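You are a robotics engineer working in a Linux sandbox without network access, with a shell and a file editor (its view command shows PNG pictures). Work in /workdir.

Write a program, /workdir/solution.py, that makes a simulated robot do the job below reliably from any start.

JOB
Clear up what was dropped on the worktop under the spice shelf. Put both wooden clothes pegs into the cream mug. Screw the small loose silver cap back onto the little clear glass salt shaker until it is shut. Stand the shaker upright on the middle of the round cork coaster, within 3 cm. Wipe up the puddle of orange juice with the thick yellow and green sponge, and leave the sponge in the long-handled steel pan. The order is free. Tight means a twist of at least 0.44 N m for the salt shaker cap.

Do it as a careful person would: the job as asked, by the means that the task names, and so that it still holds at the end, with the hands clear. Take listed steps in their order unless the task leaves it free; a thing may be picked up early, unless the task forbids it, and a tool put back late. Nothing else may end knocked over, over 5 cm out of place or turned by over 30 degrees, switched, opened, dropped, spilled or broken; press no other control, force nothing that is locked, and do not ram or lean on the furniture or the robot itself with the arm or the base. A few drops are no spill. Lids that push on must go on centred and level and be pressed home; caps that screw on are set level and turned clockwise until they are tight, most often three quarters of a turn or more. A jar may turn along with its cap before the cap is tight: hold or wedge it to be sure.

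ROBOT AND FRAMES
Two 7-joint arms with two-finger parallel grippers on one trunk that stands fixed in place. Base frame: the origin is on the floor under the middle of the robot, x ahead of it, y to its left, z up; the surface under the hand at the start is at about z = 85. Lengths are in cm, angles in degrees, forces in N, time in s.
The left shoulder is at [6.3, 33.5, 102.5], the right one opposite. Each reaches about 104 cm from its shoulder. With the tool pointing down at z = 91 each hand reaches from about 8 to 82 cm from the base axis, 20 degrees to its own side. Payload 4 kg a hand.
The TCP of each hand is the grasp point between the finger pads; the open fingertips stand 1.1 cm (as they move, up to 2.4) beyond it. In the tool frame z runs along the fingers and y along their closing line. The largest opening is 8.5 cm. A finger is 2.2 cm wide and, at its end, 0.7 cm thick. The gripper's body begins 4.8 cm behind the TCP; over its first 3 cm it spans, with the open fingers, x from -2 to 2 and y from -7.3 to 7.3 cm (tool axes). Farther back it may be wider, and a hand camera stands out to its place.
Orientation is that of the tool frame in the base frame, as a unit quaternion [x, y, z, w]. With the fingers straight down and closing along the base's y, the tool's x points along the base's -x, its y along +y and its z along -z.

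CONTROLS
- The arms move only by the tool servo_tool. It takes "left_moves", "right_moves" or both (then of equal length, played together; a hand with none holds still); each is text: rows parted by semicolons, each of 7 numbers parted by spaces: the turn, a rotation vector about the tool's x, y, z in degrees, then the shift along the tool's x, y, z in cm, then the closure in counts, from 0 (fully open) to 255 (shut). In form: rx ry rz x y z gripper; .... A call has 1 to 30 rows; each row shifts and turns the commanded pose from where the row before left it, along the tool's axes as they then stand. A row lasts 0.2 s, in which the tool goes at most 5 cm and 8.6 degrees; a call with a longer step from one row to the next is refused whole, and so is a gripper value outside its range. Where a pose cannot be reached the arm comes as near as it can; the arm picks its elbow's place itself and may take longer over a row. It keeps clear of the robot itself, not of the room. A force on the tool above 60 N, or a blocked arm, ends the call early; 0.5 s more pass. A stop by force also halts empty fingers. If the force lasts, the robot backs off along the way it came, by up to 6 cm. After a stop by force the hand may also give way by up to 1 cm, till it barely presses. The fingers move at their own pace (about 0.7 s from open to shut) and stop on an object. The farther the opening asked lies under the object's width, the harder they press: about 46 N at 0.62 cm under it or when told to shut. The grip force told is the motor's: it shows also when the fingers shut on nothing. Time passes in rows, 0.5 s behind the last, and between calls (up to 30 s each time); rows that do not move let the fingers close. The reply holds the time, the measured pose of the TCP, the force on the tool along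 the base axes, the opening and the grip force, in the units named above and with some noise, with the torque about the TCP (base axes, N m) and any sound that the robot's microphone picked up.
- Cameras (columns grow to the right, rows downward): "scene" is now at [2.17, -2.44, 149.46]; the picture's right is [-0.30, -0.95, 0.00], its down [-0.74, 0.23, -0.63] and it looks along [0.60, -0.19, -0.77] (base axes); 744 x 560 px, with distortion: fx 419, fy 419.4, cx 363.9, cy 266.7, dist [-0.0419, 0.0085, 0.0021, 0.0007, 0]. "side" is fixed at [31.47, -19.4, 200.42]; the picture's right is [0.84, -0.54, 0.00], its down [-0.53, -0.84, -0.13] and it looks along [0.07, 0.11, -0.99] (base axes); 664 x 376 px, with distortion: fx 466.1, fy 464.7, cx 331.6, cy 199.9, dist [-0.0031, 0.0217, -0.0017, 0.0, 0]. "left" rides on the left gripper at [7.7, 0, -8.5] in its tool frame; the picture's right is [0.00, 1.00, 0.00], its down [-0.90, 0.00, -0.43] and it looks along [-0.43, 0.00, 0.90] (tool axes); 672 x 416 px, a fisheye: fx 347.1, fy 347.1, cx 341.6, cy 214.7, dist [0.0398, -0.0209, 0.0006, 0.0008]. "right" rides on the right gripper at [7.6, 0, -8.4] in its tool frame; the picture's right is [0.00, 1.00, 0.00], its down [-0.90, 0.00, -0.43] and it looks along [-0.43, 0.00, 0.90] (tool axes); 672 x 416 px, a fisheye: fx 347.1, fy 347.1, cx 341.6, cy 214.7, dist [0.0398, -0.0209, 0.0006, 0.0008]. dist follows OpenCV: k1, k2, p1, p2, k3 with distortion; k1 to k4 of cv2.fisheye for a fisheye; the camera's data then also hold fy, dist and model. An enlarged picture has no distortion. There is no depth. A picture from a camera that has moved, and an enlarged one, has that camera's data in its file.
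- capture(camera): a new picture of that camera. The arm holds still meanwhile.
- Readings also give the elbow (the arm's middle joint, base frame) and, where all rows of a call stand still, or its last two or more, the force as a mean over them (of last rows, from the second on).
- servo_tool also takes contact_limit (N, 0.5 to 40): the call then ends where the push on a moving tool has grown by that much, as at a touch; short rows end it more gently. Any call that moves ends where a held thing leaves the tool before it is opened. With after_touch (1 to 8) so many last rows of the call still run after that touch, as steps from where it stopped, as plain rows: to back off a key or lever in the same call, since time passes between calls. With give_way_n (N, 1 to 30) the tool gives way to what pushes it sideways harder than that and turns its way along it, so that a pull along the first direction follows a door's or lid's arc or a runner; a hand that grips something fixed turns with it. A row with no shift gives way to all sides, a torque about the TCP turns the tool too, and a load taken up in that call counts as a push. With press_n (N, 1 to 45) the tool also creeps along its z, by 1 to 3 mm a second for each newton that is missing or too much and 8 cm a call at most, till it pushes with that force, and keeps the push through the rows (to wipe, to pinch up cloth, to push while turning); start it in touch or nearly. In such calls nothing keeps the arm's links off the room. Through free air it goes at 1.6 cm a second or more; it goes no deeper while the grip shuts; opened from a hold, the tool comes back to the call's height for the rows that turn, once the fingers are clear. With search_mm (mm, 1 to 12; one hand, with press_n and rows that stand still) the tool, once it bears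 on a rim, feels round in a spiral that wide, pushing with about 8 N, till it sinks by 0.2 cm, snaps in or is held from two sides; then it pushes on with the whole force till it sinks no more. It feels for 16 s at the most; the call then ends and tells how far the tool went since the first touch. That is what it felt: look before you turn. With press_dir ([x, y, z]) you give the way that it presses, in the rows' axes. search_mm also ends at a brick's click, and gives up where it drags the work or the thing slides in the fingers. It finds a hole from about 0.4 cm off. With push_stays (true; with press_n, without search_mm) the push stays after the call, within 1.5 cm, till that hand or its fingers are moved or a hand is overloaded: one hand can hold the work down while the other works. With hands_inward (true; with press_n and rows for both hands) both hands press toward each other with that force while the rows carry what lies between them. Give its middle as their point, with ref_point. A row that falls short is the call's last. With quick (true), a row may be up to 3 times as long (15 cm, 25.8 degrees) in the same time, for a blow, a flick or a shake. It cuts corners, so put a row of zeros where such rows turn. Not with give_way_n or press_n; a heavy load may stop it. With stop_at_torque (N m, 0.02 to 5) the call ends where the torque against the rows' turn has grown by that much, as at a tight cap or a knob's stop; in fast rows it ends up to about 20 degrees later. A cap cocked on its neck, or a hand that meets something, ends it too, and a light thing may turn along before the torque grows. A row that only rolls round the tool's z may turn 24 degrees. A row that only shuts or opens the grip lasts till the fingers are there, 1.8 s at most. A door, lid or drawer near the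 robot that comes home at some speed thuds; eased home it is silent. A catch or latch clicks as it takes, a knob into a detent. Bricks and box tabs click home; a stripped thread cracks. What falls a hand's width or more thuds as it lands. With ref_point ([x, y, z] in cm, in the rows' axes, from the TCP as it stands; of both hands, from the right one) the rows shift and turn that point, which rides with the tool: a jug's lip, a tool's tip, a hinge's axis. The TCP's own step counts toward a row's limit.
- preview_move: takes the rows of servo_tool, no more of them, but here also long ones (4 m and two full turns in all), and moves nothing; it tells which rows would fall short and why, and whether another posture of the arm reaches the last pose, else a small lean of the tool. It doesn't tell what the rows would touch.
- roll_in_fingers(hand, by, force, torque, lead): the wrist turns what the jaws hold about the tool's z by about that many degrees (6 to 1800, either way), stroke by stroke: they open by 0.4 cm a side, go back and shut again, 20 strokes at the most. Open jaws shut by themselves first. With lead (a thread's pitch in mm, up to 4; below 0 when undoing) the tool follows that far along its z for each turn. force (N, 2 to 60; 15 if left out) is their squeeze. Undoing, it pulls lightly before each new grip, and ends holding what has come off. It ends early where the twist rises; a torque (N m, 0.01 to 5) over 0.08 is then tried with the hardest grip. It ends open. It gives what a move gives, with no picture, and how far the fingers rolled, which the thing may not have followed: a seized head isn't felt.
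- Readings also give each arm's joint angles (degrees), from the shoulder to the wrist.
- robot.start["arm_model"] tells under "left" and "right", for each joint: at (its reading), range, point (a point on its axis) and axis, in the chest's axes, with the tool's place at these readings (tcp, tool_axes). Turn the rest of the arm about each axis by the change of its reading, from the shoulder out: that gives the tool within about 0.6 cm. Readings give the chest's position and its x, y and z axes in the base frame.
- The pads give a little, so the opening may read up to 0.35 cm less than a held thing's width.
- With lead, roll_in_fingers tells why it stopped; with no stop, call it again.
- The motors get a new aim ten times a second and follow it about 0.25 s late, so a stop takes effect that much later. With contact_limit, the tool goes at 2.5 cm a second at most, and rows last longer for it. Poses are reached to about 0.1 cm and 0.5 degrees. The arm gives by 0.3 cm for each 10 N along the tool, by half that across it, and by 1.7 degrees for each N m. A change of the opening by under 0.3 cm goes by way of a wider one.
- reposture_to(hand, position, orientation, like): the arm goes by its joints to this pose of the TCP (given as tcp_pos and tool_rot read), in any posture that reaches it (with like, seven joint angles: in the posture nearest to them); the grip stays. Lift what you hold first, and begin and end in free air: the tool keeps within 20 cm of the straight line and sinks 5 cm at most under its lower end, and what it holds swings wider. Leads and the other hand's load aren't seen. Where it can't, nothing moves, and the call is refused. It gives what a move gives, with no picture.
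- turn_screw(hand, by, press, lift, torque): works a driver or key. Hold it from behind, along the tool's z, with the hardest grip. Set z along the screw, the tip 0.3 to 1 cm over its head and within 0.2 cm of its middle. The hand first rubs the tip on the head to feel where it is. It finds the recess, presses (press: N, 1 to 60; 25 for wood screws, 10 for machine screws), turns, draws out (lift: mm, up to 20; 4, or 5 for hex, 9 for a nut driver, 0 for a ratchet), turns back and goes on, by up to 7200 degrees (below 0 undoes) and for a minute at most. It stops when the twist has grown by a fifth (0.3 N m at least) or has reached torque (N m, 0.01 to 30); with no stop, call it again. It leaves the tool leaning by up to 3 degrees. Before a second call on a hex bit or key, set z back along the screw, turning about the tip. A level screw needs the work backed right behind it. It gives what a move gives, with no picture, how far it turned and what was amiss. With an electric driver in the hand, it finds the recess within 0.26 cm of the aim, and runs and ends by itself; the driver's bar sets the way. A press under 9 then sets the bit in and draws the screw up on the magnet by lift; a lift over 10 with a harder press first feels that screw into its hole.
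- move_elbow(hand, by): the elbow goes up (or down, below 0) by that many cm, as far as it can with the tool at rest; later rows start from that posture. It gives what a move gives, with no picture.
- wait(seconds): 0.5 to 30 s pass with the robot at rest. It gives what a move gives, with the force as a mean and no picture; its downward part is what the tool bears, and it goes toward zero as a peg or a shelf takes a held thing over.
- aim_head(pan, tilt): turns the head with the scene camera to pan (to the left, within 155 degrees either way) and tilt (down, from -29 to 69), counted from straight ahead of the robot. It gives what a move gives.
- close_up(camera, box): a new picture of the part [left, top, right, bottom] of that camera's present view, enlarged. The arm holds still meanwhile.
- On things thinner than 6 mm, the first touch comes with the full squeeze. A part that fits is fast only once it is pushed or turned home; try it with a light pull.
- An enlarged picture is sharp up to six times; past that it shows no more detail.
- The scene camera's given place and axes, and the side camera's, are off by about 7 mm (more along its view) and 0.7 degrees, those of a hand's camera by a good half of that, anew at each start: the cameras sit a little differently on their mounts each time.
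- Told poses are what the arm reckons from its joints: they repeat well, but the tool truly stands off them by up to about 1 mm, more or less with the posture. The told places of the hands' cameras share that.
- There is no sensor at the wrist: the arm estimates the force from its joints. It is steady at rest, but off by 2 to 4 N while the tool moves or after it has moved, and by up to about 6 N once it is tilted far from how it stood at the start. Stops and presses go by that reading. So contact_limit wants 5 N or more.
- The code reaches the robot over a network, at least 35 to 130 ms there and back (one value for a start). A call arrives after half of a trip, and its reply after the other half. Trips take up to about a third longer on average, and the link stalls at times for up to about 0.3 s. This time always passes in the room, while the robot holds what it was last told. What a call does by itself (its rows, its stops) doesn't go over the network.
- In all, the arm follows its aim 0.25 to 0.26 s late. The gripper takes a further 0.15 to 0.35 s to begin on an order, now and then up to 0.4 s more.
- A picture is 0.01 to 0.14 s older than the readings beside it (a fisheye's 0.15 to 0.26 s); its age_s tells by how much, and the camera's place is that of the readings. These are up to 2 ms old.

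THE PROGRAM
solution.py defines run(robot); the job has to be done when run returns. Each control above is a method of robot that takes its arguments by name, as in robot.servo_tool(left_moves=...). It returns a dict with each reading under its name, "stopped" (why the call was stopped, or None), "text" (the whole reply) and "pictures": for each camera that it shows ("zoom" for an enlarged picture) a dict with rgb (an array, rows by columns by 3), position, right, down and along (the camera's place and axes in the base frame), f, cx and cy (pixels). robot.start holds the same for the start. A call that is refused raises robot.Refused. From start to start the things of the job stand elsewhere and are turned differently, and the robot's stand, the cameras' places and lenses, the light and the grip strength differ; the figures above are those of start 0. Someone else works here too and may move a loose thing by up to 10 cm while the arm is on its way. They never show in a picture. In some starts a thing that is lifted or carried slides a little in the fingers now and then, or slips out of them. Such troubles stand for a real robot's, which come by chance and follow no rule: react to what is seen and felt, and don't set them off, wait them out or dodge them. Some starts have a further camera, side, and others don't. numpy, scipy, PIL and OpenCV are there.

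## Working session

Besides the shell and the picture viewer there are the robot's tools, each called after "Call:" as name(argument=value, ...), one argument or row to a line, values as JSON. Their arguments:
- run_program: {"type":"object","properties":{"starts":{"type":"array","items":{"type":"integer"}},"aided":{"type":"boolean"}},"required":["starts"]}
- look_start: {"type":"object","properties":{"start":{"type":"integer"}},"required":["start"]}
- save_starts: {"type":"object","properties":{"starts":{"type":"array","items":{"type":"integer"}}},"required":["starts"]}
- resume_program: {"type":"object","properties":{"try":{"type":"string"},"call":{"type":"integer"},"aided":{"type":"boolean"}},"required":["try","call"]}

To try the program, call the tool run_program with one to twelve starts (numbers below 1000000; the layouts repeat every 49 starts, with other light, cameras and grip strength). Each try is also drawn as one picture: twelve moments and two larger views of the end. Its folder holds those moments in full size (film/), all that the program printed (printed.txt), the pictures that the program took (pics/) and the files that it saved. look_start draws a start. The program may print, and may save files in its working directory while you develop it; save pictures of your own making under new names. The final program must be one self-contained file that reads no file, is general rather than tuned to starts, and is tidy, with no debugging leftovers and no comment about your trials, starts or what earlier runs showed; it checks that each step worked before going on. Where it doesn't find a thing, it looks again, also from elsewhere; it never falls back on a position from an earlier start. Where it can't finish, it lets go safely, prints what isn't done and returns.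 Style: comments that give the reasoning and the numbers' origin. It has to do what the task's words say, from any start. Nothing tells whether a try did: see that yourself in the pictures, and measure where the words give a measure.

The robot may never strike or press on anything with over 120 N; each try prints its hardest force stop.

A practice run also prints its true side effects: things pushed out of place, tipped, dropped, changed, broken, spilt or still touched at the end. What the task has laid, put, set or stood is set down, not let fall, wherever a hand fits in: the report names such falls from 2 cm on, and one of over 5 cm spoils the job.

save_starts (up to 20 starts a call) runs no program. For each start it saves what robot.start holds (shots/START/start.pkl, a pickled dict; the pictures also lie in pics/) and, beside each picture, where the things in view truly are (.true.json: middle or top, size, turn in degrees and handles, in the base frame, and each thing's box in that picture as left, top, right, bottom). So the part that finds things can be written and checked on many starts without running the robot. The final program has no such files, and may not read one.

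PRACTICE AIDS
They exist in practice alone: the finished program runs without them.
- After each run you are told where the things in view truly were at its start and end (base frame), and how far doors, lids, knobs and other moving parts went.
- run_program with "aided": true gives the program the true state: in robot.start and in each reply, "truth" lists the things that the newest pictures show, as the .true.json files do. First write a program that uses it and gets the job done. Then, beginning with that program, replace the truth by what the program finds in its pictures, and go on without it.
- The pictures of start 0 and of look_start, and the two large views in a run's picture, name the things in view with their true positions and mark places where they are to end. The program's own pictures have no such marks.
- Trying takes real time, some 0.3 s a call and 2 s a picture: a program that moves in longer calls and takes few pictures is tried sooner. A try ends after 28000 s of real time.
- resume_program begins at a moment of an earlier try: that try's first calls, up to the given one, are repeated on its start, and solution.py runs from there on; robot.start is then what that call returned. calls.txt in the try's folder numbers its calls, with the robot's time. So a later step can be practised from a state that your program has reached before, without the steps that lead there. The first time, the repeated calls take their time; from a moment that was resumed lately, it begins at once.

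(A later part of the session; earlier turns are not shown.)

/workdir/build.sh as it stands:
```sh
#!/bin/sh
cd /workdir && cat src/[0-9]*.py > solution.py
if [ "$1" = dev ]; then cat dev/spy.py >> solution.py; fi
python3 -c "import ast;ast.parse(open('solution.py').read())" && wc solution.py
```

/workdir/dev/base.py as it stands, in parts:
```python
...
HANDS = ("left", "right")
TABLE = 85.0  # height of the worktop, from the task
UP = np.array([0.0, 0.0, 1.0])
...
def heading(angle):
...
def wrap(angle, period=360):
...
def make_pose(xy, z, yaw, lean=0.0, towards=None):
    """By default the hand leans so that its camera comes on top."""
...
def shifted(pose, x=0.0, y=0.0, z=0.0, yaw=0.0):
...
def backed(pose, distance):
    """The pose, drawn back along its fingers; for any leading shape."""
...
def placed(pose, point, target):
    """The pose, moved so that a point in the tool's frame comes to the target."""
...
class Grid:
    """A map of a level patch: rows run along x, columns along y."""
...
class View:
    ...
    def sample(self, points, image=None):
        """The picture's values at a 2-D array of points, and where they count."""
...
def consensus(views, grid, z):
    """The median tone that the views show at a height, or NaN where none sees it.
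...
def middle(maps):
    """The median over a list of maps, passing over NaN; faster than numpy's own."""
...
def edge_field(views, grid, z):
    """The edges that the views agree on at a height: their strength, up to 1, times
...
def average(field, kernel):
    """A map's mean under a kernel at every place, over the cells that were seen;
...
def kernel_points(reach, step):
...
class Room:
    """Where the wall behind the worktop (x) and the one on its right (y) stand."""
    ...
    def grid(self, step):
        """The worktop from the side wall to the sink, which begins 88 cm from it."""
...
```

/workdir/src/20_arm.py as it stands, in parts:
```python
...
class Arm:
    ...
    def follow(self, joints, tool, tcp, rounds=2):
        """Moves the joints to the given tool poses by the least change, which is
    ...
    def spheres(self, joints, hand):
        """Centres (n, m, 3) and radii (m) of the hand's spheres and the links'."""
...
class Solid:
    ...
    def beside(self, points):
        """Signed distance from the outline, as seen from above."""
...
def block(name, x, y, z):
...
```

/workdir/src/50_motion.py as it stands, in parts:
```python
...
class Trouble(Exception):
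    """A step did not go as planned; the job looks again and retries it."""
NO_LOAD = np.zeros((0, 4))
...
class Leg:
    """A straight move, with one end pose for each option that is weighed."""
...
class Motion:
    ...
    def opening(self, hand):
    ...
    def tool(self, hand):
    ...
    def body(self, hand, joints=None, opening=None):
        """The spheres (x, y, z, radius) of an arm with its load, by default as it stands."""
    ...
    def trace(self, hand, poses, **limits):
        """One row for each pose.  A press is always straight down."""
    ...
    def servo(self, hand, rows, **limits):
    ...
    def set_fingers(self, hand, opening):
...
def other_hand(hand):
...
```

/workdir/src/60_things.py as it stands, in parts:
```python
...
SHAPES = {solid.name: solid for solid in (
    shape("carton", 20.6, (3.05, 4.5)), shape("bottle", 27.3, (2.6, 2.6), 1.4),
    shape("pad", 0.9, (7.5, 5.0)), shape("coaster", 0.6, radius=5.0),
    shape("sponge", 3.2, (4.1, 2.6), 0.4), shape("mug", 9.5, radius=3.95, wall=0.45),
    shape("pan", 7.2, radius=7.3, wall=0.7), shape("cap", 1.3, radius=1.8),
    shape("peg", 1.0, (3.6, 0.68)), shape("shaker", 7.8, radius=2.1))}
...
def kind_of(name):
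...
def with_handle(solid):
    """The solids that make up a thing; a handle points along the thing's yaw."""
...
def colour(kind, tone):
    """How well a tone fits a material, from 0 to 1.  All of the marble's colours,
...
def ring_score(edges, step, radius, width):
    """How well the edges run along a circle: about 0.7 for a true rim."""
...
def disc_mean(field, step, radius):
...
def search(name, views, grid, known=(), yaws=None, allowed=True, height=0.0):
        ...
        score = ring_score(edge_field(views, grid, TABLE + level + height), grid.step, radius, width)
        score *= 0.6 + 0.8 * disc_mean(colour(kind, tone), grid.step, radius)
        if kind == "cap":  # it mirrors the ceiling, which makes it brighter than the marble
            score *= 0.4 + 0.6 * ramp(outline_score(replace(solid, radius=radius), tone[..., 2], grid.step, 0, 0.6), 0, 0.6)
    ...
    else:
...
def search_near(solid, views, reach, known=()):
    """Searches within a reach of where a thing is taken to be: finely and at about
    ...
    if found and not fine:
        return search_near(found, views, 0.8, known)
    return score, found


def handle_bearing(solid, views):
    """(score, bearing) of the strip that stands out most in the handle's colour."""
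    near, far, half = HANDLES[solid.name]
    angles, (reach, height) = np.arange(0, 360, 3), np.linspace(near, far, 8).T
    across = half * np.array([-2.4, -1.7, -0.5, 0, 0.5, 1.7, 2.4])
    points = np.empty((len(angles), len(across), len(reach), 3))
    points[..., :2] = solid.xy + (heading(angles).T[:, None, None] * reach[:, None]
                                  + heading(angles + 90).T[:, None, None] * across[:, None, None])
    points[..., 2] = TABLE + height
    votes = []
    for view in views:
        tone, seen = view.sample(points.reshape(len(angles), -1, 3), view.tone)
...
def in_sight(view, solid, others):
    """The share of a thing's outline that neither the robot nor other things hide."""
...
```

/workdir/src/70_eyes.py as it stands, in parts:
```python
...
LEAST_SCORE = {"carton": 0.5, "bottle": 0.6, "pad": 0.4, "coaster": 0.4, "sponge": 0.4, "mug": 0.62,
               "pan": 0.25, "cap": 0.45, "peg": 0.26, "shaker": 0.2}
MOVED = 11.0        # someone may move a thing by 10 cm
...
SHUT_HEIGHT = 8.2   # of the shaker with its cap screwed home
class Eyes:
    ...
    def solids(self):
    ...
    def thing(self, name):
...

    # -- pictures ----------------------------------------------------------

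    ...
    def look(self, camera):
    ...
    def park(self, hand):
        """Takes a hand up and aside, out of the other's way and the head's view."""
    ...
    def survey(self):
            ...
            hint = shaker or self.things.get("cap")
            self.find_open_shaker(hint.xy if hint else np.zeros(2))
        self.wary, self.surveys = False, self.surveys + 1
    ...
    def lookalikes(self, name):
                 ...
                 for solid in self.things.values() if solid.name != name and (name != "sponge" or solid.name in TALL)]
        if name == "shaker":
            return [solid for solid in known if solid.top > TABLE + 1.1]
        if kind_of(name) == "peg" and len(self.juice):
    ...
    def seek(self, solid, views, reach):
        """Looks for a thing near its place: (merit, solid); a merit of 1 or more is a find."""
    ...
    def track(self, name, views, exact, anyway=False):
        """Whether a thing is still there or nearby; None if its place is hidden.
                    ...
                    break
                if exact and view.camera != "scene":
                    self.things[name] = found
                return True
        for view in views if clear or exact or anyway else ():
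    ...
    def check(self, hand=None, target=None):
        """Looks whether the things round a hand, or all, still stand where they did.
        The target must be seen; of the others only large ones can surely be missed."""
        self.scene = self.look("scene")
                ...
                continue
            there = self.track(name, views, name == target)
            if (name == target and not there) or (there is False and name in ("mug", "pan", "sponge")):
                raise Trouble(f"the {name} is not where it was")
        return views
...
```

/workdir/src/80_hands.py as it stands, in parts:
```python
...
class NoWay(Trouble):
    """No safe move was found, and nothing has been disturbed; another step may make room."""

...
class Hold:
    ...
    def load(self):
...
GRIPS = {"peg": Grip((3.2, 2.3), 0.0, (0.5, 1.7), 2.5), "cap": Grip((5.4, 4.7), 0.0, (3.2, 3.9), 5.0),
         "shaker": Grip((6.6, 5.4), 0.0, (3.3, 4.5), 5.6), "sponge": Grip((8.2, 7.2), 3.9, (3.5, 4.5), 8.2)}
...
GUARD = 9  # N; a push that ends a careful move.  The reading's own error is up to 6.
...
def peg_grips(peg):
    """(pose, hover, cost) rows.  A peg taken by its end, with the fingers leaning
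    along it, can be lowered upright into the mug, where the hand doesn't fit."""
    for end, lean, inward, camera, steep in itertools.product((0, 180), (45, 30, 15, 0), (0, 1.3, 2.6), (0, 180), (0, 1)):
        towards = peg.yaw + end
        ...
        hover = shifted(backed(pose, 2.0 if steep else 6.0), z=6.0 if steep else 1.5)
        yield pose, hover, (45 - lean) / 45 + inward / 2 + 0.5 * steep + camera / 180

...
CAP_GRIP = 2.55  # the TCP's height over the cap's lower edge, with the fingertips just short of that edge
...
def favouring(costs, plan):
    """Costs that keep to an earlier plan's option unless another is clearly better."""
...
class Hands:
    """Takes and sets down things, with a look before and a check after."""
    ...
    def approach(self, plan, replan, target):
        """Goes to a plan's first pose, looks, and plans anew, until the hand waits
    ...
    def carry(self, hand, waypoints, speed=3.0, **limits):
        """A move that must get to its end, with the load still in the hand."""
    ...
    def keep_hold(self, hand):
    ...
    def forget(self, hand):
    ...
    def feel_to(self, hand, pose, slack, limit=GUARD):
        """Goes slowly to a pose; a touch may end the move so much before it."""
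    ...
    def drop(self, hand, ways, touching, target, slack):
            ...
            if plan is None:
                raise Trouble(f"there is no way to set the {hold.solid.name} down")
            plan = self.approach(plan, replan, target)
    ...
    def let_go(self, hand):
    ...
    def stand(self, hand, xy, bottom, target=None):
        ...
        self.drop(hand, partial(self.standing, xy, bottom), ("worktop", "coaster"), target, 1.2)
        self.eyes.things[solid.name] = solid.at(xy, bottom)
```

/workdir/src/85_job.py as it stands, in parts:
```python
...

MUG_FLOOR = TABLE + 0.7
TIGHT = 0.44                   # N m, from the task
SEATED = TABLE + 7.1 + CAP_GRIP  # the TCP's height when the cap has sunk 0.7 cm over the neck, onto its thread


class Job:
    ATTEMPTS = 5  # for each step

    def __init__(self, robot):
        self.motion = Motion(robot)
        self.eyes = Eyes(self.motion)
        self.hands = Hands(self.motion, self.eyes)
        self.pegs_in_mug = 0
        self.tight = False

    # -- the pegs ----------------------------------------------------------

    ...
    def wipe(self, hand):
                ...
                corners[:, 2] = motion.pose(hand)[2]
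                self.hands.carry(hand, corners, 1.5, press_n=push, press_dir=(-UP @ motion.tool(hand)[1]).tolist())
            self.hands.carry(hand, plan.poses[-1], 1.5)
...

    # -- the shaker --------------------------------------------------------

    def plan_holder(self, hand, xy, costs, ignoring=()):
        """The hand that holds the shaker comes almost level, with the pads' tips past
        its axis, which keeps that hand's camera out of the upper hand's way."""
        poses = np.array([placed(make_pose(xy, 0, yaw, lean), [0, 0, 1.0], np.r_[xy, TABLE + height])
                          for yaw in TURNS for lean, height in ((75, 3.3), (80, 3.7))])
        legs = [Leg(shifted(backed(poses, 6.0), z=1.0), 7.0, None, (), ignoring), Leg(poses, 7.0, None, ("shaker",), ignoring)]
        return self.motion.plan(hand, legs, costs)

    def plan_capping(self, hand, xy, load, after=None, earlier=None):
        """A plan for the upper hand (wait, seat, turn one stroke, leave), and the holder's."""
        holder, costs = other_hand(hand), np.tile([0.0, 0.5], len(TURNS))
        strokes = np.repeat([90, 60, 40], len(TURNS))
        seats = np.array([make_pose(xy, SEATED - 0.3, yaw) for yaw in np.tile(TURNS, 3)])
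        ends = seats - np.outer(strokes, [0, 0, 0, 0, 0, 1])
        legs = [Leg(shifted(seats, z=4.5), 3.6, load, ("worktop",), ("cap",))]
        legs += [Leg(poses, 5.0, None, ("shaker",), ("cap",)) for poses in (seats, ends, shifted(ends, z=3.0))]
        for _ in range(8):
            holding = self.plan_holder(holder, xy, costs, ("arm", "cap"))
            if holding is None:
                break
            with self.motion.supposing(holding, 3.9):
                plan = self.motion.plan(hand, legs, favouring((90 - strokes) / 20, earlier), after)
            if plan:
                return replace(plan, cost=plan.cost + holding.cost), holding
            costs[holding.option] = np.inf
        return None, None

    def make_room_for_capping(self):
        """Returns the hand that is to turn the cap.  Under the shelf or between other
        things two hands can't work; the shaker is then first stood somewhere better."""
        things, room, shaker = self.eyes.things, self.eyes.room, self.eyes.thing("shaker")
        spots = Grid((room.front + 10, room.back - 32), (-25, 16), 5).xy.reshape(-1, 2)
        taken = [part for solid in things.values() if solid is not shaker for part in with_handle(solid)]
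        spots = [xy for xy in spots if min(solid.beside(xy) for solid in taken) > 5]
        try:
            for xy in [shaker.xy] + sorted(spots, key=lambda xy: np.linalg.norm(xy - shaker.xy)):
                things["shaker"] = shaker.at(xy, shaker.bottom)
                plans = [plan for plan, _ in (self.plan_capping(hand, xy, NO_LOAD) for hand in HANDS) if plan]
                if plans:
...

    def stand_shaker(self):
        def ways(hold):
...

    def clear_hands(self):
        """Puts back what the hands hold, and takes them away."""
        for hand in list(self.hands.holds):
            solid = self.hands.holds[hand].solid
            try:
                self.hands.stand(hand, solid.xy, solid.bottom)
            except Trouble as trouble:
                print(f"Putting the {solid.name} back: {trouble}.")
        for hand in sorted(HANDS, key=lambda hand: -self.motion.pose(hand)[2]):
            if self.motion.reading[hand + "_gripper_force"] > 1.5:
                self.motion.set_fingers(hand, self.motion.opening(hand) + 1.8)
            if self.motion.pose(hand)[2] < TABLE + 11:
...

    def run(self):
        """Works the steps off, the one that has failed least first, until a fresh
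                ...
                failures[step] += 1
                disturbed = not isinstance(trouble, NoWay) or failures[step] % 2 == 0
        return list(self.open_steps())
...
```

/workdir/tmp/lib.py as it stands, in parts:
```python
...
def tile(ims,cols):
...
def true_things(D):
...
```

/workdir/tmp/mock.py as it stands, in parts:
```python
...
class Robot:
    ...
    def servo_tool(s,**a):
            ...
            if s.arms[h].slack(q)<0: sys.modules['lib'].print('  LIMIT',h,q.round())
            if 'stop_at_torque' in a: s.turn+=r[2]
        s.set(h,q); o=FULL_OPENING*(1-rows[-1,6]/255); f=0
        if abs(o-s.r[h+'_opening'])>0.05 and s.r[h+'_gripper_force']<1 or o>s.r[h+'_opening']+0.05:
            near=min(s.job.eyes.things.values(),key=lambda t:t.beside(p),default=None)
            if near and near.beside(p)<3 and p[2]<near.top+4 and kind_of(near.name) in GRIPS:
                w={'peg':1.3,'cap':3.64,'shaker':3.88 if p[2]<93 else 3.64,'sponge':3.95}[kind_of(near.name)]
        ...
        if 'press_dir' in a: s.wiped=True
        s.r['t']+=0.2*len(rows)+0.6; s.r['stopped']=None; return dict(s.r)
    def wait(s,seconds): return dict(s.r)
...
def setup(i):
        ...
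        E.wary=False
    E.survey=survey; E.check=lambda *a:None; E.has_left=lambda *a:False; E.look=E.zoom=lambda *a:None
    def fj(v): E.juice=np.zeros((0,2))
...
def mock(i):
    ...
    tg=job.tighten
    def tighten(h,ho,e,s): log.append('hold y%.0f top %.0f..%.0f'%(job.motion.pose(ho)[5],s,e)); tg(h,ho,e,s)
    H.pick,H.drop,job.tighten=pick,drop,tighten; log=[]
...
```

```bash
cd /workdir/tmp; export OMP_NUM_THREADS=1; grep -h "torque\|twist" ../runs/028_start0/printed.txt | head -3; cat > p2.py <<'E'
from log import *
def parts(views,grid,kind='pan'):
    level,radius,width=RIMS[kind]
    tone=consensus(views,grid,TABLE+level); ring=ring_score(edge_field(views,grid,TABLE+level),grid.step,radius,width)
    col=colour(kind,tone); r=np.linalg.norm(kernel_points(radius+0.5,grid.step),axis=-1)
    return ring,disc_mean(col,grid.step,radius),average(col,(r<radius+0.2)&(r>radius-1.2))
def rep(tag,V,room,xy):
    g=room.grid(0.2); ring,d,a=parts(V,g); near=np.linalg.norm(g.xy-xy,axis=-1)<0.8; far=np.linalg.norm(g.xy-xy,axis=-1)>2
    o=tag
    for n,s in(('ring',ring),('disc',ring*(0.6+0.8*d)),('ann',ring*(0.6+0.8*a))):
        s=np.nan_to_num(s,nan=-1); o+=' | %s %.2f vs %.2f'%(n,s[near].max(),s[far].max())
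    k=np.unravel_index(np.argmax(np.where(near,np.nan_to_num(ring,nan=-1),-2)),near.shape); print(o,'d %.2f a %.2f'%(d[k],a[k]))
for run in RUNS:
    D,S,room=balanced(run); rep(run,S,room,centres(true_things(D))['pan'][0])
L=Log('014_start0'); xy=L.things(100)['pan'].xy; room=Room(*L[100]['state']['room'])
for a,b in((158,200),(204,244)):
    V=[L.view(n) for n in range(a,b) if 'file' in L[n] and 'find_open_shaker' not in L[n]['stack']][1:]; rep('with sponge %d'%len(V),V,room,xy)
for run in('014_start0','014_start3'):
    L=Log(run); n0=next(n for n in range(len(L)) if L[n]['state'] and 'pan' in L[n]['state']['things']); xy=L.things(n0)['pan'].xy; room=Room(*L[n0]['state']['room'])
    for n in range(len(L)):
        if 'file' in L[n] and L[n]['name']=='capture' and 'wipe_up' in L[n]['stack']:
            v=L.view(n); rep('%s %d %s sight %.2f'%(run,n,v.camera,in_sight(v,L.things(n0)['pan'],[])),[v],room,xy)
E
python3 p2.py
```

```text
3 [  32.3   -10.55   94.65   -0.1    -0.05 -126.92] -68.0 42.0 [91.8, 93.2] [ 0.46 -0.06] stopped in row 6 (right hand): the torque grew by the amount asked; the commanded pose is now the measured one
3 [  32.28  -10.52   94.64   -0.15    0.06 -132.61] -70.0 40.0 [91.8, 93.2] [ 0.21 -0.21] stopped in row 3 (right hand): the torque grew by the amount asked; the commanded pose is now the measured one
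4 [ 32.34 -10.47  94.67   0.4   -0.09 -93.73] -70.0 34.0 [91.8, 93.2] [-0.   -0.45] stopped in row 5 (right hand): the torque grew by the amount asked; the commanded pose is now the measured one
011_start0 | ring 0.40 vs 0.16 | disc 0.52 vs 0.17 | ann 0.45 vs 0.18 d 0.89 a 0.67
011_start20 | ring 0.46 vs 0.18 | disc 0.57 vs 0.20 | ann 0.49 vs 0.17 d 0.82 a 0.60
011_start9 | ring 0.42 vs 0.18 | disc 0.54 vs 0.20 | ann 0.46 vs 0.19 d 0.87 a 0.62
012_start10 | ring 0.38 vs 0.23 | disc 0.50 vs 0.27 | ann 0.47 vs 0.28 d 0.90 a 0.80
012_start12 | ring 0.50 vs 0.17 | disc 0.64 vs 0.17 | ann 0.55 vs 0.15 d 0.87 a 0.64
012_start16 | ring 0.50 vs 0.21 | disc 0.66 vs 0.24 | ann 0.58 vs 0.20 d 0.91 a 0.72
012_start22 | ring 0.42 vs 0.17 | disc 0.55 vs 0.17 | ann 0.48 vs 0.14 d 0.88 a 0.68
012_start25 | ring 0.50 vs 0.16 | disc 0.64 vs 0.17 | ann 0.55 vs 0.14 d 0.85 a 0.63
012_start26 | ring 0.28 vs 0.22 | disc 0.38 vs 0.25 | ann 0.36 vs 0.26 d 0.94 a 0.85
012_start3 | ring 0.42 vs 0.17 | disc 0.53 vs 0.18 | ann 0.47 vs 0.15 d 0.84 a 0.66
012_start4 | ring 0.48 vs 0.21 | disc 0.65 vs 0.24 | ann 0.59 vs 0.23 d 0.95 a 0.79
with sponge 18 | ring 0.38 vs 0.15 | disc 0.26 vs 0.18 | ann 0.31 vs 0.18 d 0.10 a 0.29
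with sponge 18 | ring 0.38 vs 0.15 | disc 0.26 vs 0.16 | ann 0.31 vs 0.16 d 0.08 a 0.25
014_start0 97 scene sight 0.50 | ring 0.31 vs 0.27 | disc 0.40 vs 0.33 | ann 0.37 vs 0.32 d 0.88 a 0.74
014_start0 98 right sight 0.00 | ring -1.00 vs 0.28 | disc -1.00 vs 0.18 | ann -1.00 vs 0.20 d nan a nan
014_start0 105 scene sight 1.00 | ring 0.44 vs 0.32 | disc 0.57 vs 0.39 | ann 0.51 vs 0.34 d 0.88 a 0.70
014_start0 106 right sight 0.00 | ring -1.00 vs 0.28 | disc -1.00 vs 0.24 | ann -1.00 vs 0.21 d nan a nan
014_start0 114 scene sight 1.00 | ring 0.54 vs 0.39 | disc 0.70 vs 0.44 | ann 0.62 vs 0.43 d 0.86 a 0.68
014_start0 115 right sight 0.42 | ring 0.14 vs 0.25 | disc 0.16 vs 0.20 | ann 0.13 vs 0.22 d 0.67 a 0.43
014_start0 118 scene sight 0.75 | ring 0.32 vs 0.28 | disc 0.27 vs 0.33 | ann 0.30 vs 0.32 d nan a 0.38
014_start0 119 right sight 0.58 | ring 0.45 vs 0.38 | disc -1.00 vs 0.36 | ann 0.37 vs 0.36 d nan a 0.28
014_start0 122 right sight 0.50 | ring 0.46 vs 0.21 | disc -1.00 vs 0.16 | ann 0.39 vs 0.16 d nan a 0.31
014_start0 123 scene sight 0.17 | ring -1.00 vs 0.28 | disc -1.00 vs 0.33 | ann -1.00 vs 0.33 d nan a nan
014_start3 166 scene sight 0.08 | ring -1.00 vs 0.29 | disc -1.00 vs 0.26 | ann -1.00 vs 0.24 d nan a nan
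014_start3 167 right sight 0.00 | ring -1.00 vs 0.28 | disc -1.00 vs 0.23 | ann -1.00 vs 0.19 d nan a nan
014_start3 174 scene sight 0.00 | ring -1.00 vs 0.44 | disc -1.00 vs 0.27 | ann -1.00 vs 0.37 d nan a nan
014_start3 175 right sight 0.00 | ring -1.00 vs 0.37 | disc -1.00 vs 0.27 | ann -1.00 vs 0.29 d nan a nan
014_start3 183 scene sight 0.33 | ring 0.55 vs 0.41 | disc 0.61 vs 0.28 | ann 0.61 vs 0.29 d nan a 0.62
014_start3 184 right sight 0.00 | ring -1.00 vs 0.35 | disc -1.00 vs 0.19 | ann -1.00 vs 0.22 d nan a nan
014_start3 187 scene sight 0.75 | ring 0.22 vs 0.29 | disc 0.18 vs 0.31 | ann 0.19 vs 0.29 d 0.26 a 0.33
014_start3 188 right sight 0.58 | ring 0.45 vs 0.37 | disc -1.00 vs 0.35 | ann 0.35 vs 0.34 d nan a 0.22
```

```bash
cd /workdir; python3 - <<'E'
def edit(p,pairs):
    s=open(p).read()
    for a,b in pairs:
        assert s.count(a)==1,(p,a,s.count(a))
        s=s.replace(a,b)
    open(p,'w').write(s)
edit('src/60_things.py',[
('''        score *= 0.6 + 0.8 * disc_mean(colour(kind, tone), grid.step, radius)
''','''        inside = np.maximum(colour(kind, tone), colour("sponge", tone) * (kind == "pan"))
        score *= 0.6 + 0.8 * np.nan_to_num(disc_mean(inside, grid.step, radius), nan=0.5)
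'''),
('''        return search_near(found, views, 0.8, known)
    return score, found
''','''        return search_near(found, views, 0.8, known)
    if found and kind_of(found.name) == "peg":
        found.yaw = nose_bearing(found, views)
    return score, found


def nose_bearing(peg, views):
    """A peg's middle line is wood towards its nose, but a dark gap between its tails."""
    ends = peg.xy + np.outer([1, -1], np.linspace(1.8, 3.4, 9))[..., None] * heading(peg.yaw)
    lead = 0.0
    for view in views:
        tone, seen = view.sample(np.dstack([ends, np.full((2, 9), peg.top)]), view.tone)
        lead += seen.all() * (tone[0, :, 2] - tone[1, :, 2]).mean()
    return peg.yaw if lead >= 0 else wrap(peg.yaw + 180)
''')])
edit('src/70_eyes.py',[
('"pan": 0.25,','"pan": 0.3,'),
('''        if name == "shaker":
            return [solid''','''        known += [block("drawers", (-100, self.room.front - 1), (-200, 200), (0, 200)), self.room.solids()[0]]
        if name == "shaker":
            return [solid'''),
('''                if exact and view.camera != "scene":
                    self.things[name] = found
''','''                if exact and view.camera != "scene":  # one near view is worth as much as the survey
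                    self.things[name] = replace(found, xy=(found.xy + solid.xy) / 2)
'''),
('''        The target must be seen; of the others only large ones can surely be missed."""''',
 '''        Apart from the target, only large ones can surely be missed."""'''),
('''            there = self.track(name, views, name == target)
            if (name == target and not there) or (there is False and name in ("mug", "pan", "sponge")):
''','''            if self.track(name, views, name == target) is False and name in (target, "mug", "sponge"):
'''),
])
edit('src/80_hands.py',[
('''    along it, can be lowered upright into the mug, where the hand doesn't fit."""''',
 '''    along it, can be lowered upright into the mug, where the hand doesn't fit.
    The nose gives a firmer hold than the thin, springy tails."""'''),
("(45 - lean) / 45 + inward / 2 + 0.5 * steep + camera / 180","(45 - lean) / 45 + inward / 2 + 0.5 * steep + camera / 180 + 3 * (end == 0)"),
('''        self.eyes.things[solid.name] = solid.at(xy, bottom)
''','''        self.eyes.things[solid.name] = solid.at(xy, bottom)

    def put_back(self, hand):
        """Sets the load down where it was, or on the nearest free place that the hand gets to."""
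        solid = self.holds[hand].solid
        places = [(solid.xy, solid.bottom)] + [(xy, TABLE) for xy in self.eyes.free_places(solid)]
        for xy, bottom in places:
            try:
                return self.stand(hand, xy, bottom)
            except NoWay:
                continue
        self.motion.follow(hand, shifted(self.motion.pose(hand), z=-25.0), 0.5, contact_limit=6)
        self.let_go(hand)

    def back_off(self, hand):
        """An empty hand lets go of what it steadies and draws back from among the things."""
        if self.motion.reading[hand + "_gripper_force"] > 1.5:
            self.motion.set_fingers(hand, self.motion.opening(hand) + 2.4)
        pose = self.motion.pose(hand)
        if pose[2] < TABLE + 11:
            self.motion.follow(hand, shifted(backed(pose, 5.0), z=1.0), 0.5, contact_limit=GUARD)
'''),
('''                raise Trouble(f"there is no way to set the {hold.solid.name} down")''','''                raise NoWay(f"there is no way to set the {hold.solid.name} down")'''),
('''"""No safe move was found, and nothing has been disturbed; another step may make room."""''','''"""No safe move was found; another step may make room."""'''),
])
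edit('src/70_eyes.py',[
('''    # -- pictures ------''','''    def free_places(self, solid):
        """Places on the open worktop with 3 cm of room round a thing, the nearest first."""
        room = self.room
        places = Grid((room.front + 10, room.back - 32), (room.side + 25, room.side + 72), 5).xy.reshape(-1, 2)
        for other in self.things.values():
            for part in with_handle(other) if other.name != solid.name else ():
                places = places[part.beside(places) > np.hypot(*solid.half) + solid.radius + 3]
        return sorted(places, key=lambda xy: np.linalg.norm(xy - solid.xy))

    # -- pictures ------'''),
])
s=open('src/85_job.py').read()
a=s.index('    # -- the shaker ---'); b=s.index('    def stand_shaker(self):')
s=s[:a]+'''    # -- the shaker --------------------------------------------------------

    def plan_holder(self, hand, xy, costs, other=None):
        """The hand that holds the shaker comes almost level, with the pads' tips past
        its axis, which keeps that hand's camera out of the upper hand's way."""
        poses = np.array([placed(make_pose(xy, 0, yaw, lean), [0, 0, 1.0], np.r_[xy, TABLE + height])
                          for yaw in TURNS for lean, height in ((75, 3.3), (80, 3.7))])
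        legs = [Leg(shifted(backed(poses, 6.0), z=1.0), 7.0, None, (), ("cap",), other=other),
                Leg(poses, 7.0, None, ("shaker",), ("cap",), other=other)]
        return self.motion.plan(hand, legs, costs)

    def plan_turner(self, hand, xy, load, holder=None, after=None, earlier=None):
        """The upper hand waits over the shaker, tilts the cap both ways on its neck,
        makes a stroke and leaves, all beside the holding arm's spheres."""
        strokes = np.repeat([90, 60, 40], len(TURNS))
        middles = np.array([make_pose(xy, SEATED, yaw) for yaw in np.tile(TURNS, 3)])
        half = np.outer(strokes / 2, [0, 0, 0, 0, 0, 1])
        wait = Leg(shifted(middles, z=4.5), 3.6, load, ("worktop",), ("cap",))
        tilts = [np.array([hooking(xy, pose[5], side, -0.45, SHAPES["shaker"].top, TILT) for pose in middles]) for side in (1, -1)]
        work = [(poses, 3.6) for poses in tilts] + [(poses, OFF_CAP) for poses in (middles + half, middles - half, wait.poses)]
        legs = [wait, replace(wait, other=holder, margin=1.0)]
        legs += [Leg(poses, opening, None, ("shaker",), ("cap",), other=holder) for poses, opening in work]
        return self.motion.plan(hand, legs, favouring((90 - strokes) / 20, earlier), after)

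    def plan_capping(self, hand, xy, load, after=None, earlier=None):
        """The plans of the upper hand and of the holder, or None twice."""
        holder, costs = other_hand(hand), np.tile([0.0, 0.5], len(TURNS))
        for _ in range(8):
            holding = self.plan_holder(holder, xy, costs, NO_LOAD)
            if holding is None:
                break
            plan = self.plan_turner(hand, xy, load, self.motion.body(holder, holding.joints, 3.7), after, earlier)
            if plan:
                return replace(plan, cost=plan.cost + holding.cost), holding
            costs[holding.option] = np.inf
        return None, None

    def make_room_for_capping(self):
        """Returns the hands that could turn the cap.  Under the shelf or between other
        things two hands can't work; the shaker is then first stood somewhere better."""
        things, shaker = self.eyes.things, self.eyes.thing("shaker")
        try:
            for xy in [shaker.xy] + self.eyes.free_places(shaker):
                things["shaker"] = shaker.at(xy, shaker.bottom)
                plans = [plan for plan, _ in (self.plan_capping(hand, xy, NO_LOAD) for hand in HANDS) if plan]
                if plans:
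                    break
            else:
                raise NoWay("there is no room to work on the shaker with both hands")
        finally:
            things["shaker"] = shaker
        if xy is not shaker.xy:
            hand = self.hands.pick("shaker", self.hands.onward(partial(Hands.standing, xy, TABLE), ("worktop",)))
            self.hands.stand(hand, xy, TABLE)
            self.eyes.park(hand)
        return [plan.hand for plan in sorted(plans, key=lambda plan: plan.cost)]

    def close_shaker(self):
        """One hand brings the cap over the shaker, the other takes hold of the glass,
        and the first sets the cap on and turns it."""
        eyes, hands, motion = self.eyes, self.hands, self.motion

        def onward(plan, hold):
            rest, _ = self.plan_capping(plan.hand, eyes.thing("shaker").xy, hold.load, after=plan)
            return rest.cost if rest else np.inf

        def replan(earlier=None):
            nonlocal holding
            plan, holding = self.plan_capping(hand, eyes.thing("shaker").xy, motion.load[hand], earlier=earlier)
            return plan

        uppers = self.make_room_for_capping()
        hand = uppers[0] if eyes.capped else hands.pick("cap", onward, uppers)
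        holder, holding = other_hand(hand), None
        if eyes.capped:
            motion.set_fingers(hand, OFF_CAP)
        plan = replan()
        if plan is None:
            raise Trouble("the hands find no way to the shaker")
        plan = hands.approach(plan, replan, "shaker")
        holding = self.take_hold_of_shaker(holder, holding)
        xy = eyes.things["shaker"].xy
        plan = self.plan_turner(hand, xy, motion.load[hand], earlier=plan)
        if plan is None:
            raise Trouble("the upper hand finds no way past the holding one")
        wait, *_, start, end, _ = plan.poses
        hands.carry(hand, plan.route)
        if eyes.capped:
            hands.feel_to(hand, np.r_[xy, SEATED, wait[3:]], 0.5)
        else:
            self.seat_cap(hand, xy, wait[5])
        start[:3] = motion.pose(hand)[:3]
        self.tighten(hand, start, start[5] - end[5])
        hands.carry(hand, wait, 1.5)
        motion.set_fingers(holder, 7.0)
        hands.carry(holder, holding.poses[0], 1.5)
        eyes.park(holder)

    def take_hold_of_shaker(self, hand, intended):
        """Grips the glass from the side, if possible in the intended way, and notes
        where it then stands: the fingers push it onto their middle plane."""
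        motion, eyes = self.motion, self.eyes
        costs = 2 * np.abs(wrap(np.repeat(TURNS, 2) - intended.poses[1][5]) / 15) ** 2

        def replan(_=None):
            return self.plan_holder(hand, eyes.things["shaker"].xy, favouring(costs, intended))

        plan = replan()
        if plan is None:
            raise Trouble("the holding hand finds no way to the shaker")
        motion.set_fingers(hand, 7.0)
        plan = self.hands.approach(plan, replan, "shaker")
        self.hands.feel_to(hand, plan.poses[1], 0.5)
        low, high = GRIPS["shaker"].held
        if not low < motion.set_fingers(hand, 0) < high:
            raise Trouble("the shaker is not between the fingers")
        shaker, (position, axes) = eyes.things["shaker"], motion.tool(hand)
        shaker.xy = shaker.xy + axes[:2, 1] * ((position[:2] - shaker.xy) @ axes[:2, 1])
        eyes.seek(shaker, [eyes.look(side) for side in HANDS], 1.0)
        return plan

    def seat_cap(self, hand, xy, yaw):
        """The cap has 0.3 mm of play on the neck, less than can be seen.  So it is put on
        as one does it blind: tilted, with its low edge beside the neck, drawn across until
        that edge catches, and levelled with a wiggle.  Once it sinks, a push takes it onto
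        the thread."""
        motion, hands = self.motion, self.hands
        # The lip's height as this grip feels it, with the cap set down well off the middle.
        hands.carry(hand, hooking(xy, yaw, 1, 0.6, SHAPES["shaker"].top + 0.6), 1.0)
        motion.servo(hand, np.zeros((12, 6)), press_n=5)
        lip = max(motion.pose(hand)[2] - CAP_GRIP, SHAPES["shaker"].top - 0.15)
        # One try catches the neck from 0.25 cm off; the later ones start further aside.
        for aside, side in itertools.product((0, 0.25, -0.25, 0.5, -0.5), (1, -1)):
            at = partial(hooking, xy + aside * heading(yaw), yaw, side)
            marks = [at(0.55, lip + 0.1, TILT), at(-0.45, lip + 0.1, TILT), at(-0.45, lip + 0.1, 0, -8),
                     at(-0.3, lip + 0.1, 0, 8), at(-0.15, lip + 0.1, 0, -8)]
            hands.carry(hand, [shifted(motion.pose(hand), z=0.8), at(0.55, lip + 0.8, TILT), marks[0]], 0.4)
            motion.trace(hand, np.vstack([np.linspace(a, b, rows + 1)[1:] for a, b, rows
                                          in zip(marks, marks[1:], (10, 12, 4, 4))]), press_n=4.5)
            hands.keep_hold(hand)
            # On the lip it sinks by nothing, in the neck's mouth by 0.3 and onto the thread by 0.7.
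            if motion.pose(hand)[2] < lip + CAP_GRIP - 0.17 and self.push_cap(hand, lip + CAP_GRIP - 0.55):
                hands.forget(hand)
                self.eyes.capped, self.eyes.things["shaker"].top = True, TABLE + SHUT_HEIGHT
                return
        hands.carry(hand, shifted(motion.pose(hand), z=4.0), 0.5)
        raise Trouble("the cap does not go onto the neck")

    def push_cap(self, hand, height):
        """Pushes harder and harder, then eases off; whether the TCP got below a height."""
        for force in (12, 18, 24):
            self.motion.servo(hand, np.zeros((8, 6)), press_n=force)
            sunk = self.motion.pose(hand)[2] < height
            if sunk:
                break
        self.motion.servo(hand, np.zeros((4, 6)), press_n=3)
        return sunk

    def turn_cap(self, hand, start, angle, limit):
        """Grips the cap anew and turns it clockwise; whether the twist grew to the limit."""
        motion, (low, high) = self.motion, GRIPS["cap"].held
        motion.set_fingers(hand, OFF_CAP)
        self.hands.carry(hand, start)
        if not low < motion.set_fingers(hand, 0) < high:
            raise Trouble("the cap is not between the fingers")
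        count = int(np.ceil(angle / 4))
        stopped = motion.servo(hand, [[0, 0, angle / count, 0, 0, 0]] * count, stop_at_torque=limit)
        self.turned += start[5] - motion.pose(hand)[5]
        if stopped and "torque grew" not in stopped:
            raise Trouble(f"the {hand} hand was stopped: {stopped}")
        return bool(stopped)

    def tighten(self, hand, start, stroke):
        """Turns stroke by stroke until the twist rises, then up to one and a half times
        what the task asks.  Weak fingers slip before that; they must then show, from a
        fresh grip, that the cap holds the twist asked for."""
        turn = partial(self.turn_cap, hand, start)
        for _ in range(int(640 / stroke)):  # the thread has about three quarters of a turn
            if not turn(stroke, 0.9 * TIGHT):
                continue
            if self.turned < 150:  # too early: the cap has wedged above its thread
                self.push_cap(hand, 0.0)
            elif turn(28, 1.5 * TIGHT) or turn(28, 1.1 * TIGHT):
                self.tight = True
                self.motion.set_fingers(hand, OFF_CAP)
                return
        self.push_cap(hand, 0.0)
        raise Trouble("the cap turns without getting tight")

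'''+s[b:]
a=s.index('MUG_FLOOR ='); b=s.index('class Job:')
s=s[:a]+'''MUG_FLOOR = TABLE + 0.7
TIGHT = 0.44                     # N m, from the task
SEATED = TABLE + 7.05 + CAP_GRIP  # the TCP's height when the cap has sunk 0.75 cm over the neck, onto its thread
OFF_CAP = 6.0                    # an opening at which no finger brushes the cap and turns it back
TILT = 10                        # degrees, which dips the cap's edge 0.3 cm


def hooking(xy, yaw, side, offset, height, tilt=0.0, twist=0.0):
    """The pose that holds the middle of the cap's opening at a height, off the shaker's
    axis towards one finger's side, and with the edge on that side dipped."""
    across = side * heading(yaw + 90)
    return placed(np.r_[0, 0, 0, -tilt * across, yaw + twist], [0, 0, CAP_GRIP], np.r_[xy + offset * across, height])


'''+s[b:]
s=s.replace('''        self.tight = False

''','''        self.turned, self.tight = 0.0, False  # the cap

''',1)
a=s.index('    def clear_hands(self):'); b=s.index('    def run(self):')
s=s[:a]+'''    def clear_hands(self):
        """Takes empty hands away, the upper one first, and then puts back what the others hold."""
        hands = self.hands
        empty = sorted(set(HANDS) - set(hands.holds), key=lambda hand: -self.motion.pose(hand)[2])
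        for hand in empty:
            hands.back_off(hand)
        for hand in list(hands.holds):
            self.eyes.park(other_hand(hand))
            hands.put_back(hand)

'''+s[b:]
s=s.replace("disturbed = not isinstance(trouble, NoWay) or failures[step] % 2 == 0","disturbed = not isinstance(trouble, NoWay) or bool(self.hands.holds) or failures[step] % 2 == 0")
s=s.replace("self.hands.carry(hand, corners, 1.5, press_n=push, press_dir=(-UP @ motion.tool(hand)[1]).tolist())","self.hands.carry(hand, corners, 1.5, press_n=push)")
open('src/85_job.py','w').write(s)

edit('tmp/mock.py',[
("""            if 'stop_at_torque' in a: s.turn+=r[2]
""","""            if 'stop_at_torque' in a: s.turn+=r[2]
        if a.get('press_n')==5: p=p+[0,0,95.35-p[2]]
        if a.get('press_n') in(4.5,12): p=p+[0,0,94.6-p[2]]
        q=s.arms[h].follow(q[None],R[None],p[None],3)[0]
"""),
("s.r['stopped']=None; return","s.r['stopped']='the torque grew' if 'stop_at_torque' in a and s.turn>260 else None; return"),
("E.look=E.zoom=lambda *a:None","E.look=E.zoom=lambda *a:None; E.seek=lambda *a:(0,None)"),
("def tighten(h,ho,e,s): log.append('hold y%.0f top %.0f..%.0f'%(job.motion.pose(ho)[5],s,e)); tg(h,ho,e,s)","def tighten(h,s,st): log.append('hold y%.0f top %.0f-%.0f'%(job.motion.pose(other_hand(h))[5],s[5],st)); tg(h,s,st)"),
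])
E
./build.sh; cd tmp; export OMP_NUM_THREADS=1; (timeout 560 python3 mock.py 0 1 2 3 4 5 6 > m1.txt 2>&1 &) ; timeout 560 python3 mock.py 7 8 9 10 11 12 13 > m2.txt 2>&1; cat m1.txt m2.txt
```

```text
  2080  12671 106059 solution.py
0 [] 275s/76s peg 1 r L15 y103 ->L45 y75 z88.7 | peg 2 l L45 y57 ->L30 y135 z87.5 | sponge r L15 y166 ->L15 y1 z86.5 | cap r L0 y-60 | hold y-120 top -85-40 | shaker l L60 y-120 ->L60 y-105 z85.6
1 [] 279s/77s peg 1 l L30 y-43 ->L30 y-165 z87.5 | peg 2 l L45 y-119 ->L30 y-165 z87.5 | sponge r L30 y-61 ->L30 y-1 z87.5 | cap r L0 y180 | hold y-105 top -70-40 | shaker r L40 y30 ->L40 y-90 z85.6
2 [] 284s/59s peg 1 l L30 y-35 ->L45 y-150 z88.7 | peg 2 l L30 y-14 ->L45 y-150 z88.7 | sponge r L30 y21 ->L30 y156 z87.5 | cap l L0 y-90 | hold y120 top -205-40 | shaker l L40 y-105 ->L40 y-75 z85.6
3 [] 278s/74s peg 1 r L15 y134 ->L45 y195 z88.7 | peg 2 l L45 y-65 ->L15 y-135 z86.7 | sponge r L15 y-77 ->L15 y-2 z86.5 | cap l L0 y-90 | hold y135 top -205-40 | shaker r L20 y105 ->L20 y120 z85.6
4 [] 272s/65s peg 1 r L45 y100 ->L30 y180 z87.5 | peg 2 r L45 y73 ->L30 y195 z87.5 | sponge r L30 y-12 ->L30 y-12 z87.5 | cap l L0 y45 | hold y120 top 140-40 | shaker l L40 y30 ->L40 y-60 z85.6
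5 [] 283s/76s peg 1 l L45 y-10 ->L15 y-165 z86.7 | peg 2 l L45 y-4 ->L15 y-165 z86.7 | sponge r L15 y5 ->L15 y-10 z86.5 | cap r L0 y90 | hold y-135 top 245-40 | shaker l L40 y-135 ->L40 y-120 z85.6
6 [] 273s/61s peg 1 l L30 y4 ->L30 y150 z87.5 | peg 2 l L30 y-3 ->L30 y-150 z87.5 | sponge r L30 y-4 ->L30 y-19 z87.5 | cap r L0 y30 | hold y-120 top -85-40 | shaker l L60 y-105 ->L60 y-105 z85.6
7 [] 274s/71s peg 1 r L30 y174 ->L30 y210 z87.5 | peg 2 l L15 y77 ->L45 y135 z88.7 | sponge r L15 y-56 ->L15 y49 z86.5 | cap l L0 y-60 | hold y120 top 125-40 | shaker r L40 y90 ->L40 y120 z85.6
8 [] 292s/87s peg 1 l L45 y-58 ->L15 y-150 z86.7 | peg 2 l L0 y-178 ->L60 y-135 z90.1 | sponge r L15 y-128 ->L15 y7 z86.5 | cap r L0 y105 | !!('Trouble: the hands find no way to the shaker.',) ->L0 y105 z85.0 | cap l L0 y90 | hold y105 top 125-40 | shaker l L40 y30 ->L40 y-75 z85.6
9 [] 265s/69s peg 1 r L15 y100 ->L45 y180 z88.7 | peg 2 l L15 y62 ->L45 y120 z88.7 | sponge r L15 y-107 ->L15 y-17 z86.5 | cap l L0 y90 | hold y105 top 110-40 | shaker r L40 y-45 ->L40 y-135 z85.6
10 ['put the peg 1 into the mug', 'put the peg 2 into the mug'] 225s/81s !!('Trouble: no hand has a way to take the peg 1.',) | !!('Trouble: no hand has a way to take the peg 2.',) | sponge r L30 y167 ->L30 y-28 z87.5 | cap r L0 y-75 | hold y-150 top -100-40 | shaker l L60 y-105 ->L60 y-60 z85.6 | !!('Trouble: no hand has a way to take the peg 1.',) | !!('Trouble: no hand has a way to take the peg 2.',) | !!('Trouble: no hand has a way to take the peg 1.',) | !!('Trouble: no hand has a way to take the peg 2.',) | !!('Trouble: no hand has a way to take the peg 1.',) | !!('Trouble: no hand has a way to take the peg 2.',) | !!('Trouble: no hand has a way to take the peg 1.',) | !!('Trouble: no hand has a way to take the peg 2.',)
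11 [] 273s/76s peg 1 l L45 y34 ->L45 y150 z88.7 | peg 2 l L0 y-169 ->L60 y-135 z90.1 | sponge l L30 y-113 ->L30 y-38 z87.5 | cap r L0 y-75 | hold y-120 top -85-40 | shaker l L60 y-105 ->L60 y-105 z85.6
12 [] 300s/72s peg 1 l L30 y-118 ->L15 y-180 z86.7 | peg 2 r L45 y131 ->L15 y150 z86.7 | sponge r L15 y-148 ->L15 y17 z86.5 | cap l L0 y-75 | !!('Trouble: the hands find no way to the shaker.',) ->L0 y-75 z85.0 | cap r L0 y105 | hold y-165 top 200-40 | shaker l L40 y-105 ->L40 y-60 z85.6
13 [] 284s/76s peg 1 l L45 y-35 ->L30 y-150 z87.5 | peg 2 l L30 y-40 ->L30 y-165 z86.7 | sponge r L30 y-3 ->L30 y-18 z87.5 | cap r L0 y15 | hold y-120 top 245-40 | shaker r L40 y105 ->L40 y-105 z85.6
```

```bash
cd /workdir; ./build.sh dev; cd tmp; export OMP_NUM_THREADS=1; nohup nice python3 mock.py 14 15 16 17 18 19 20 21 22 23 24 25 26 27 28 29 > m3.txt 2>&1 &
```

```text
  2129  12868 107987 solution.py
```

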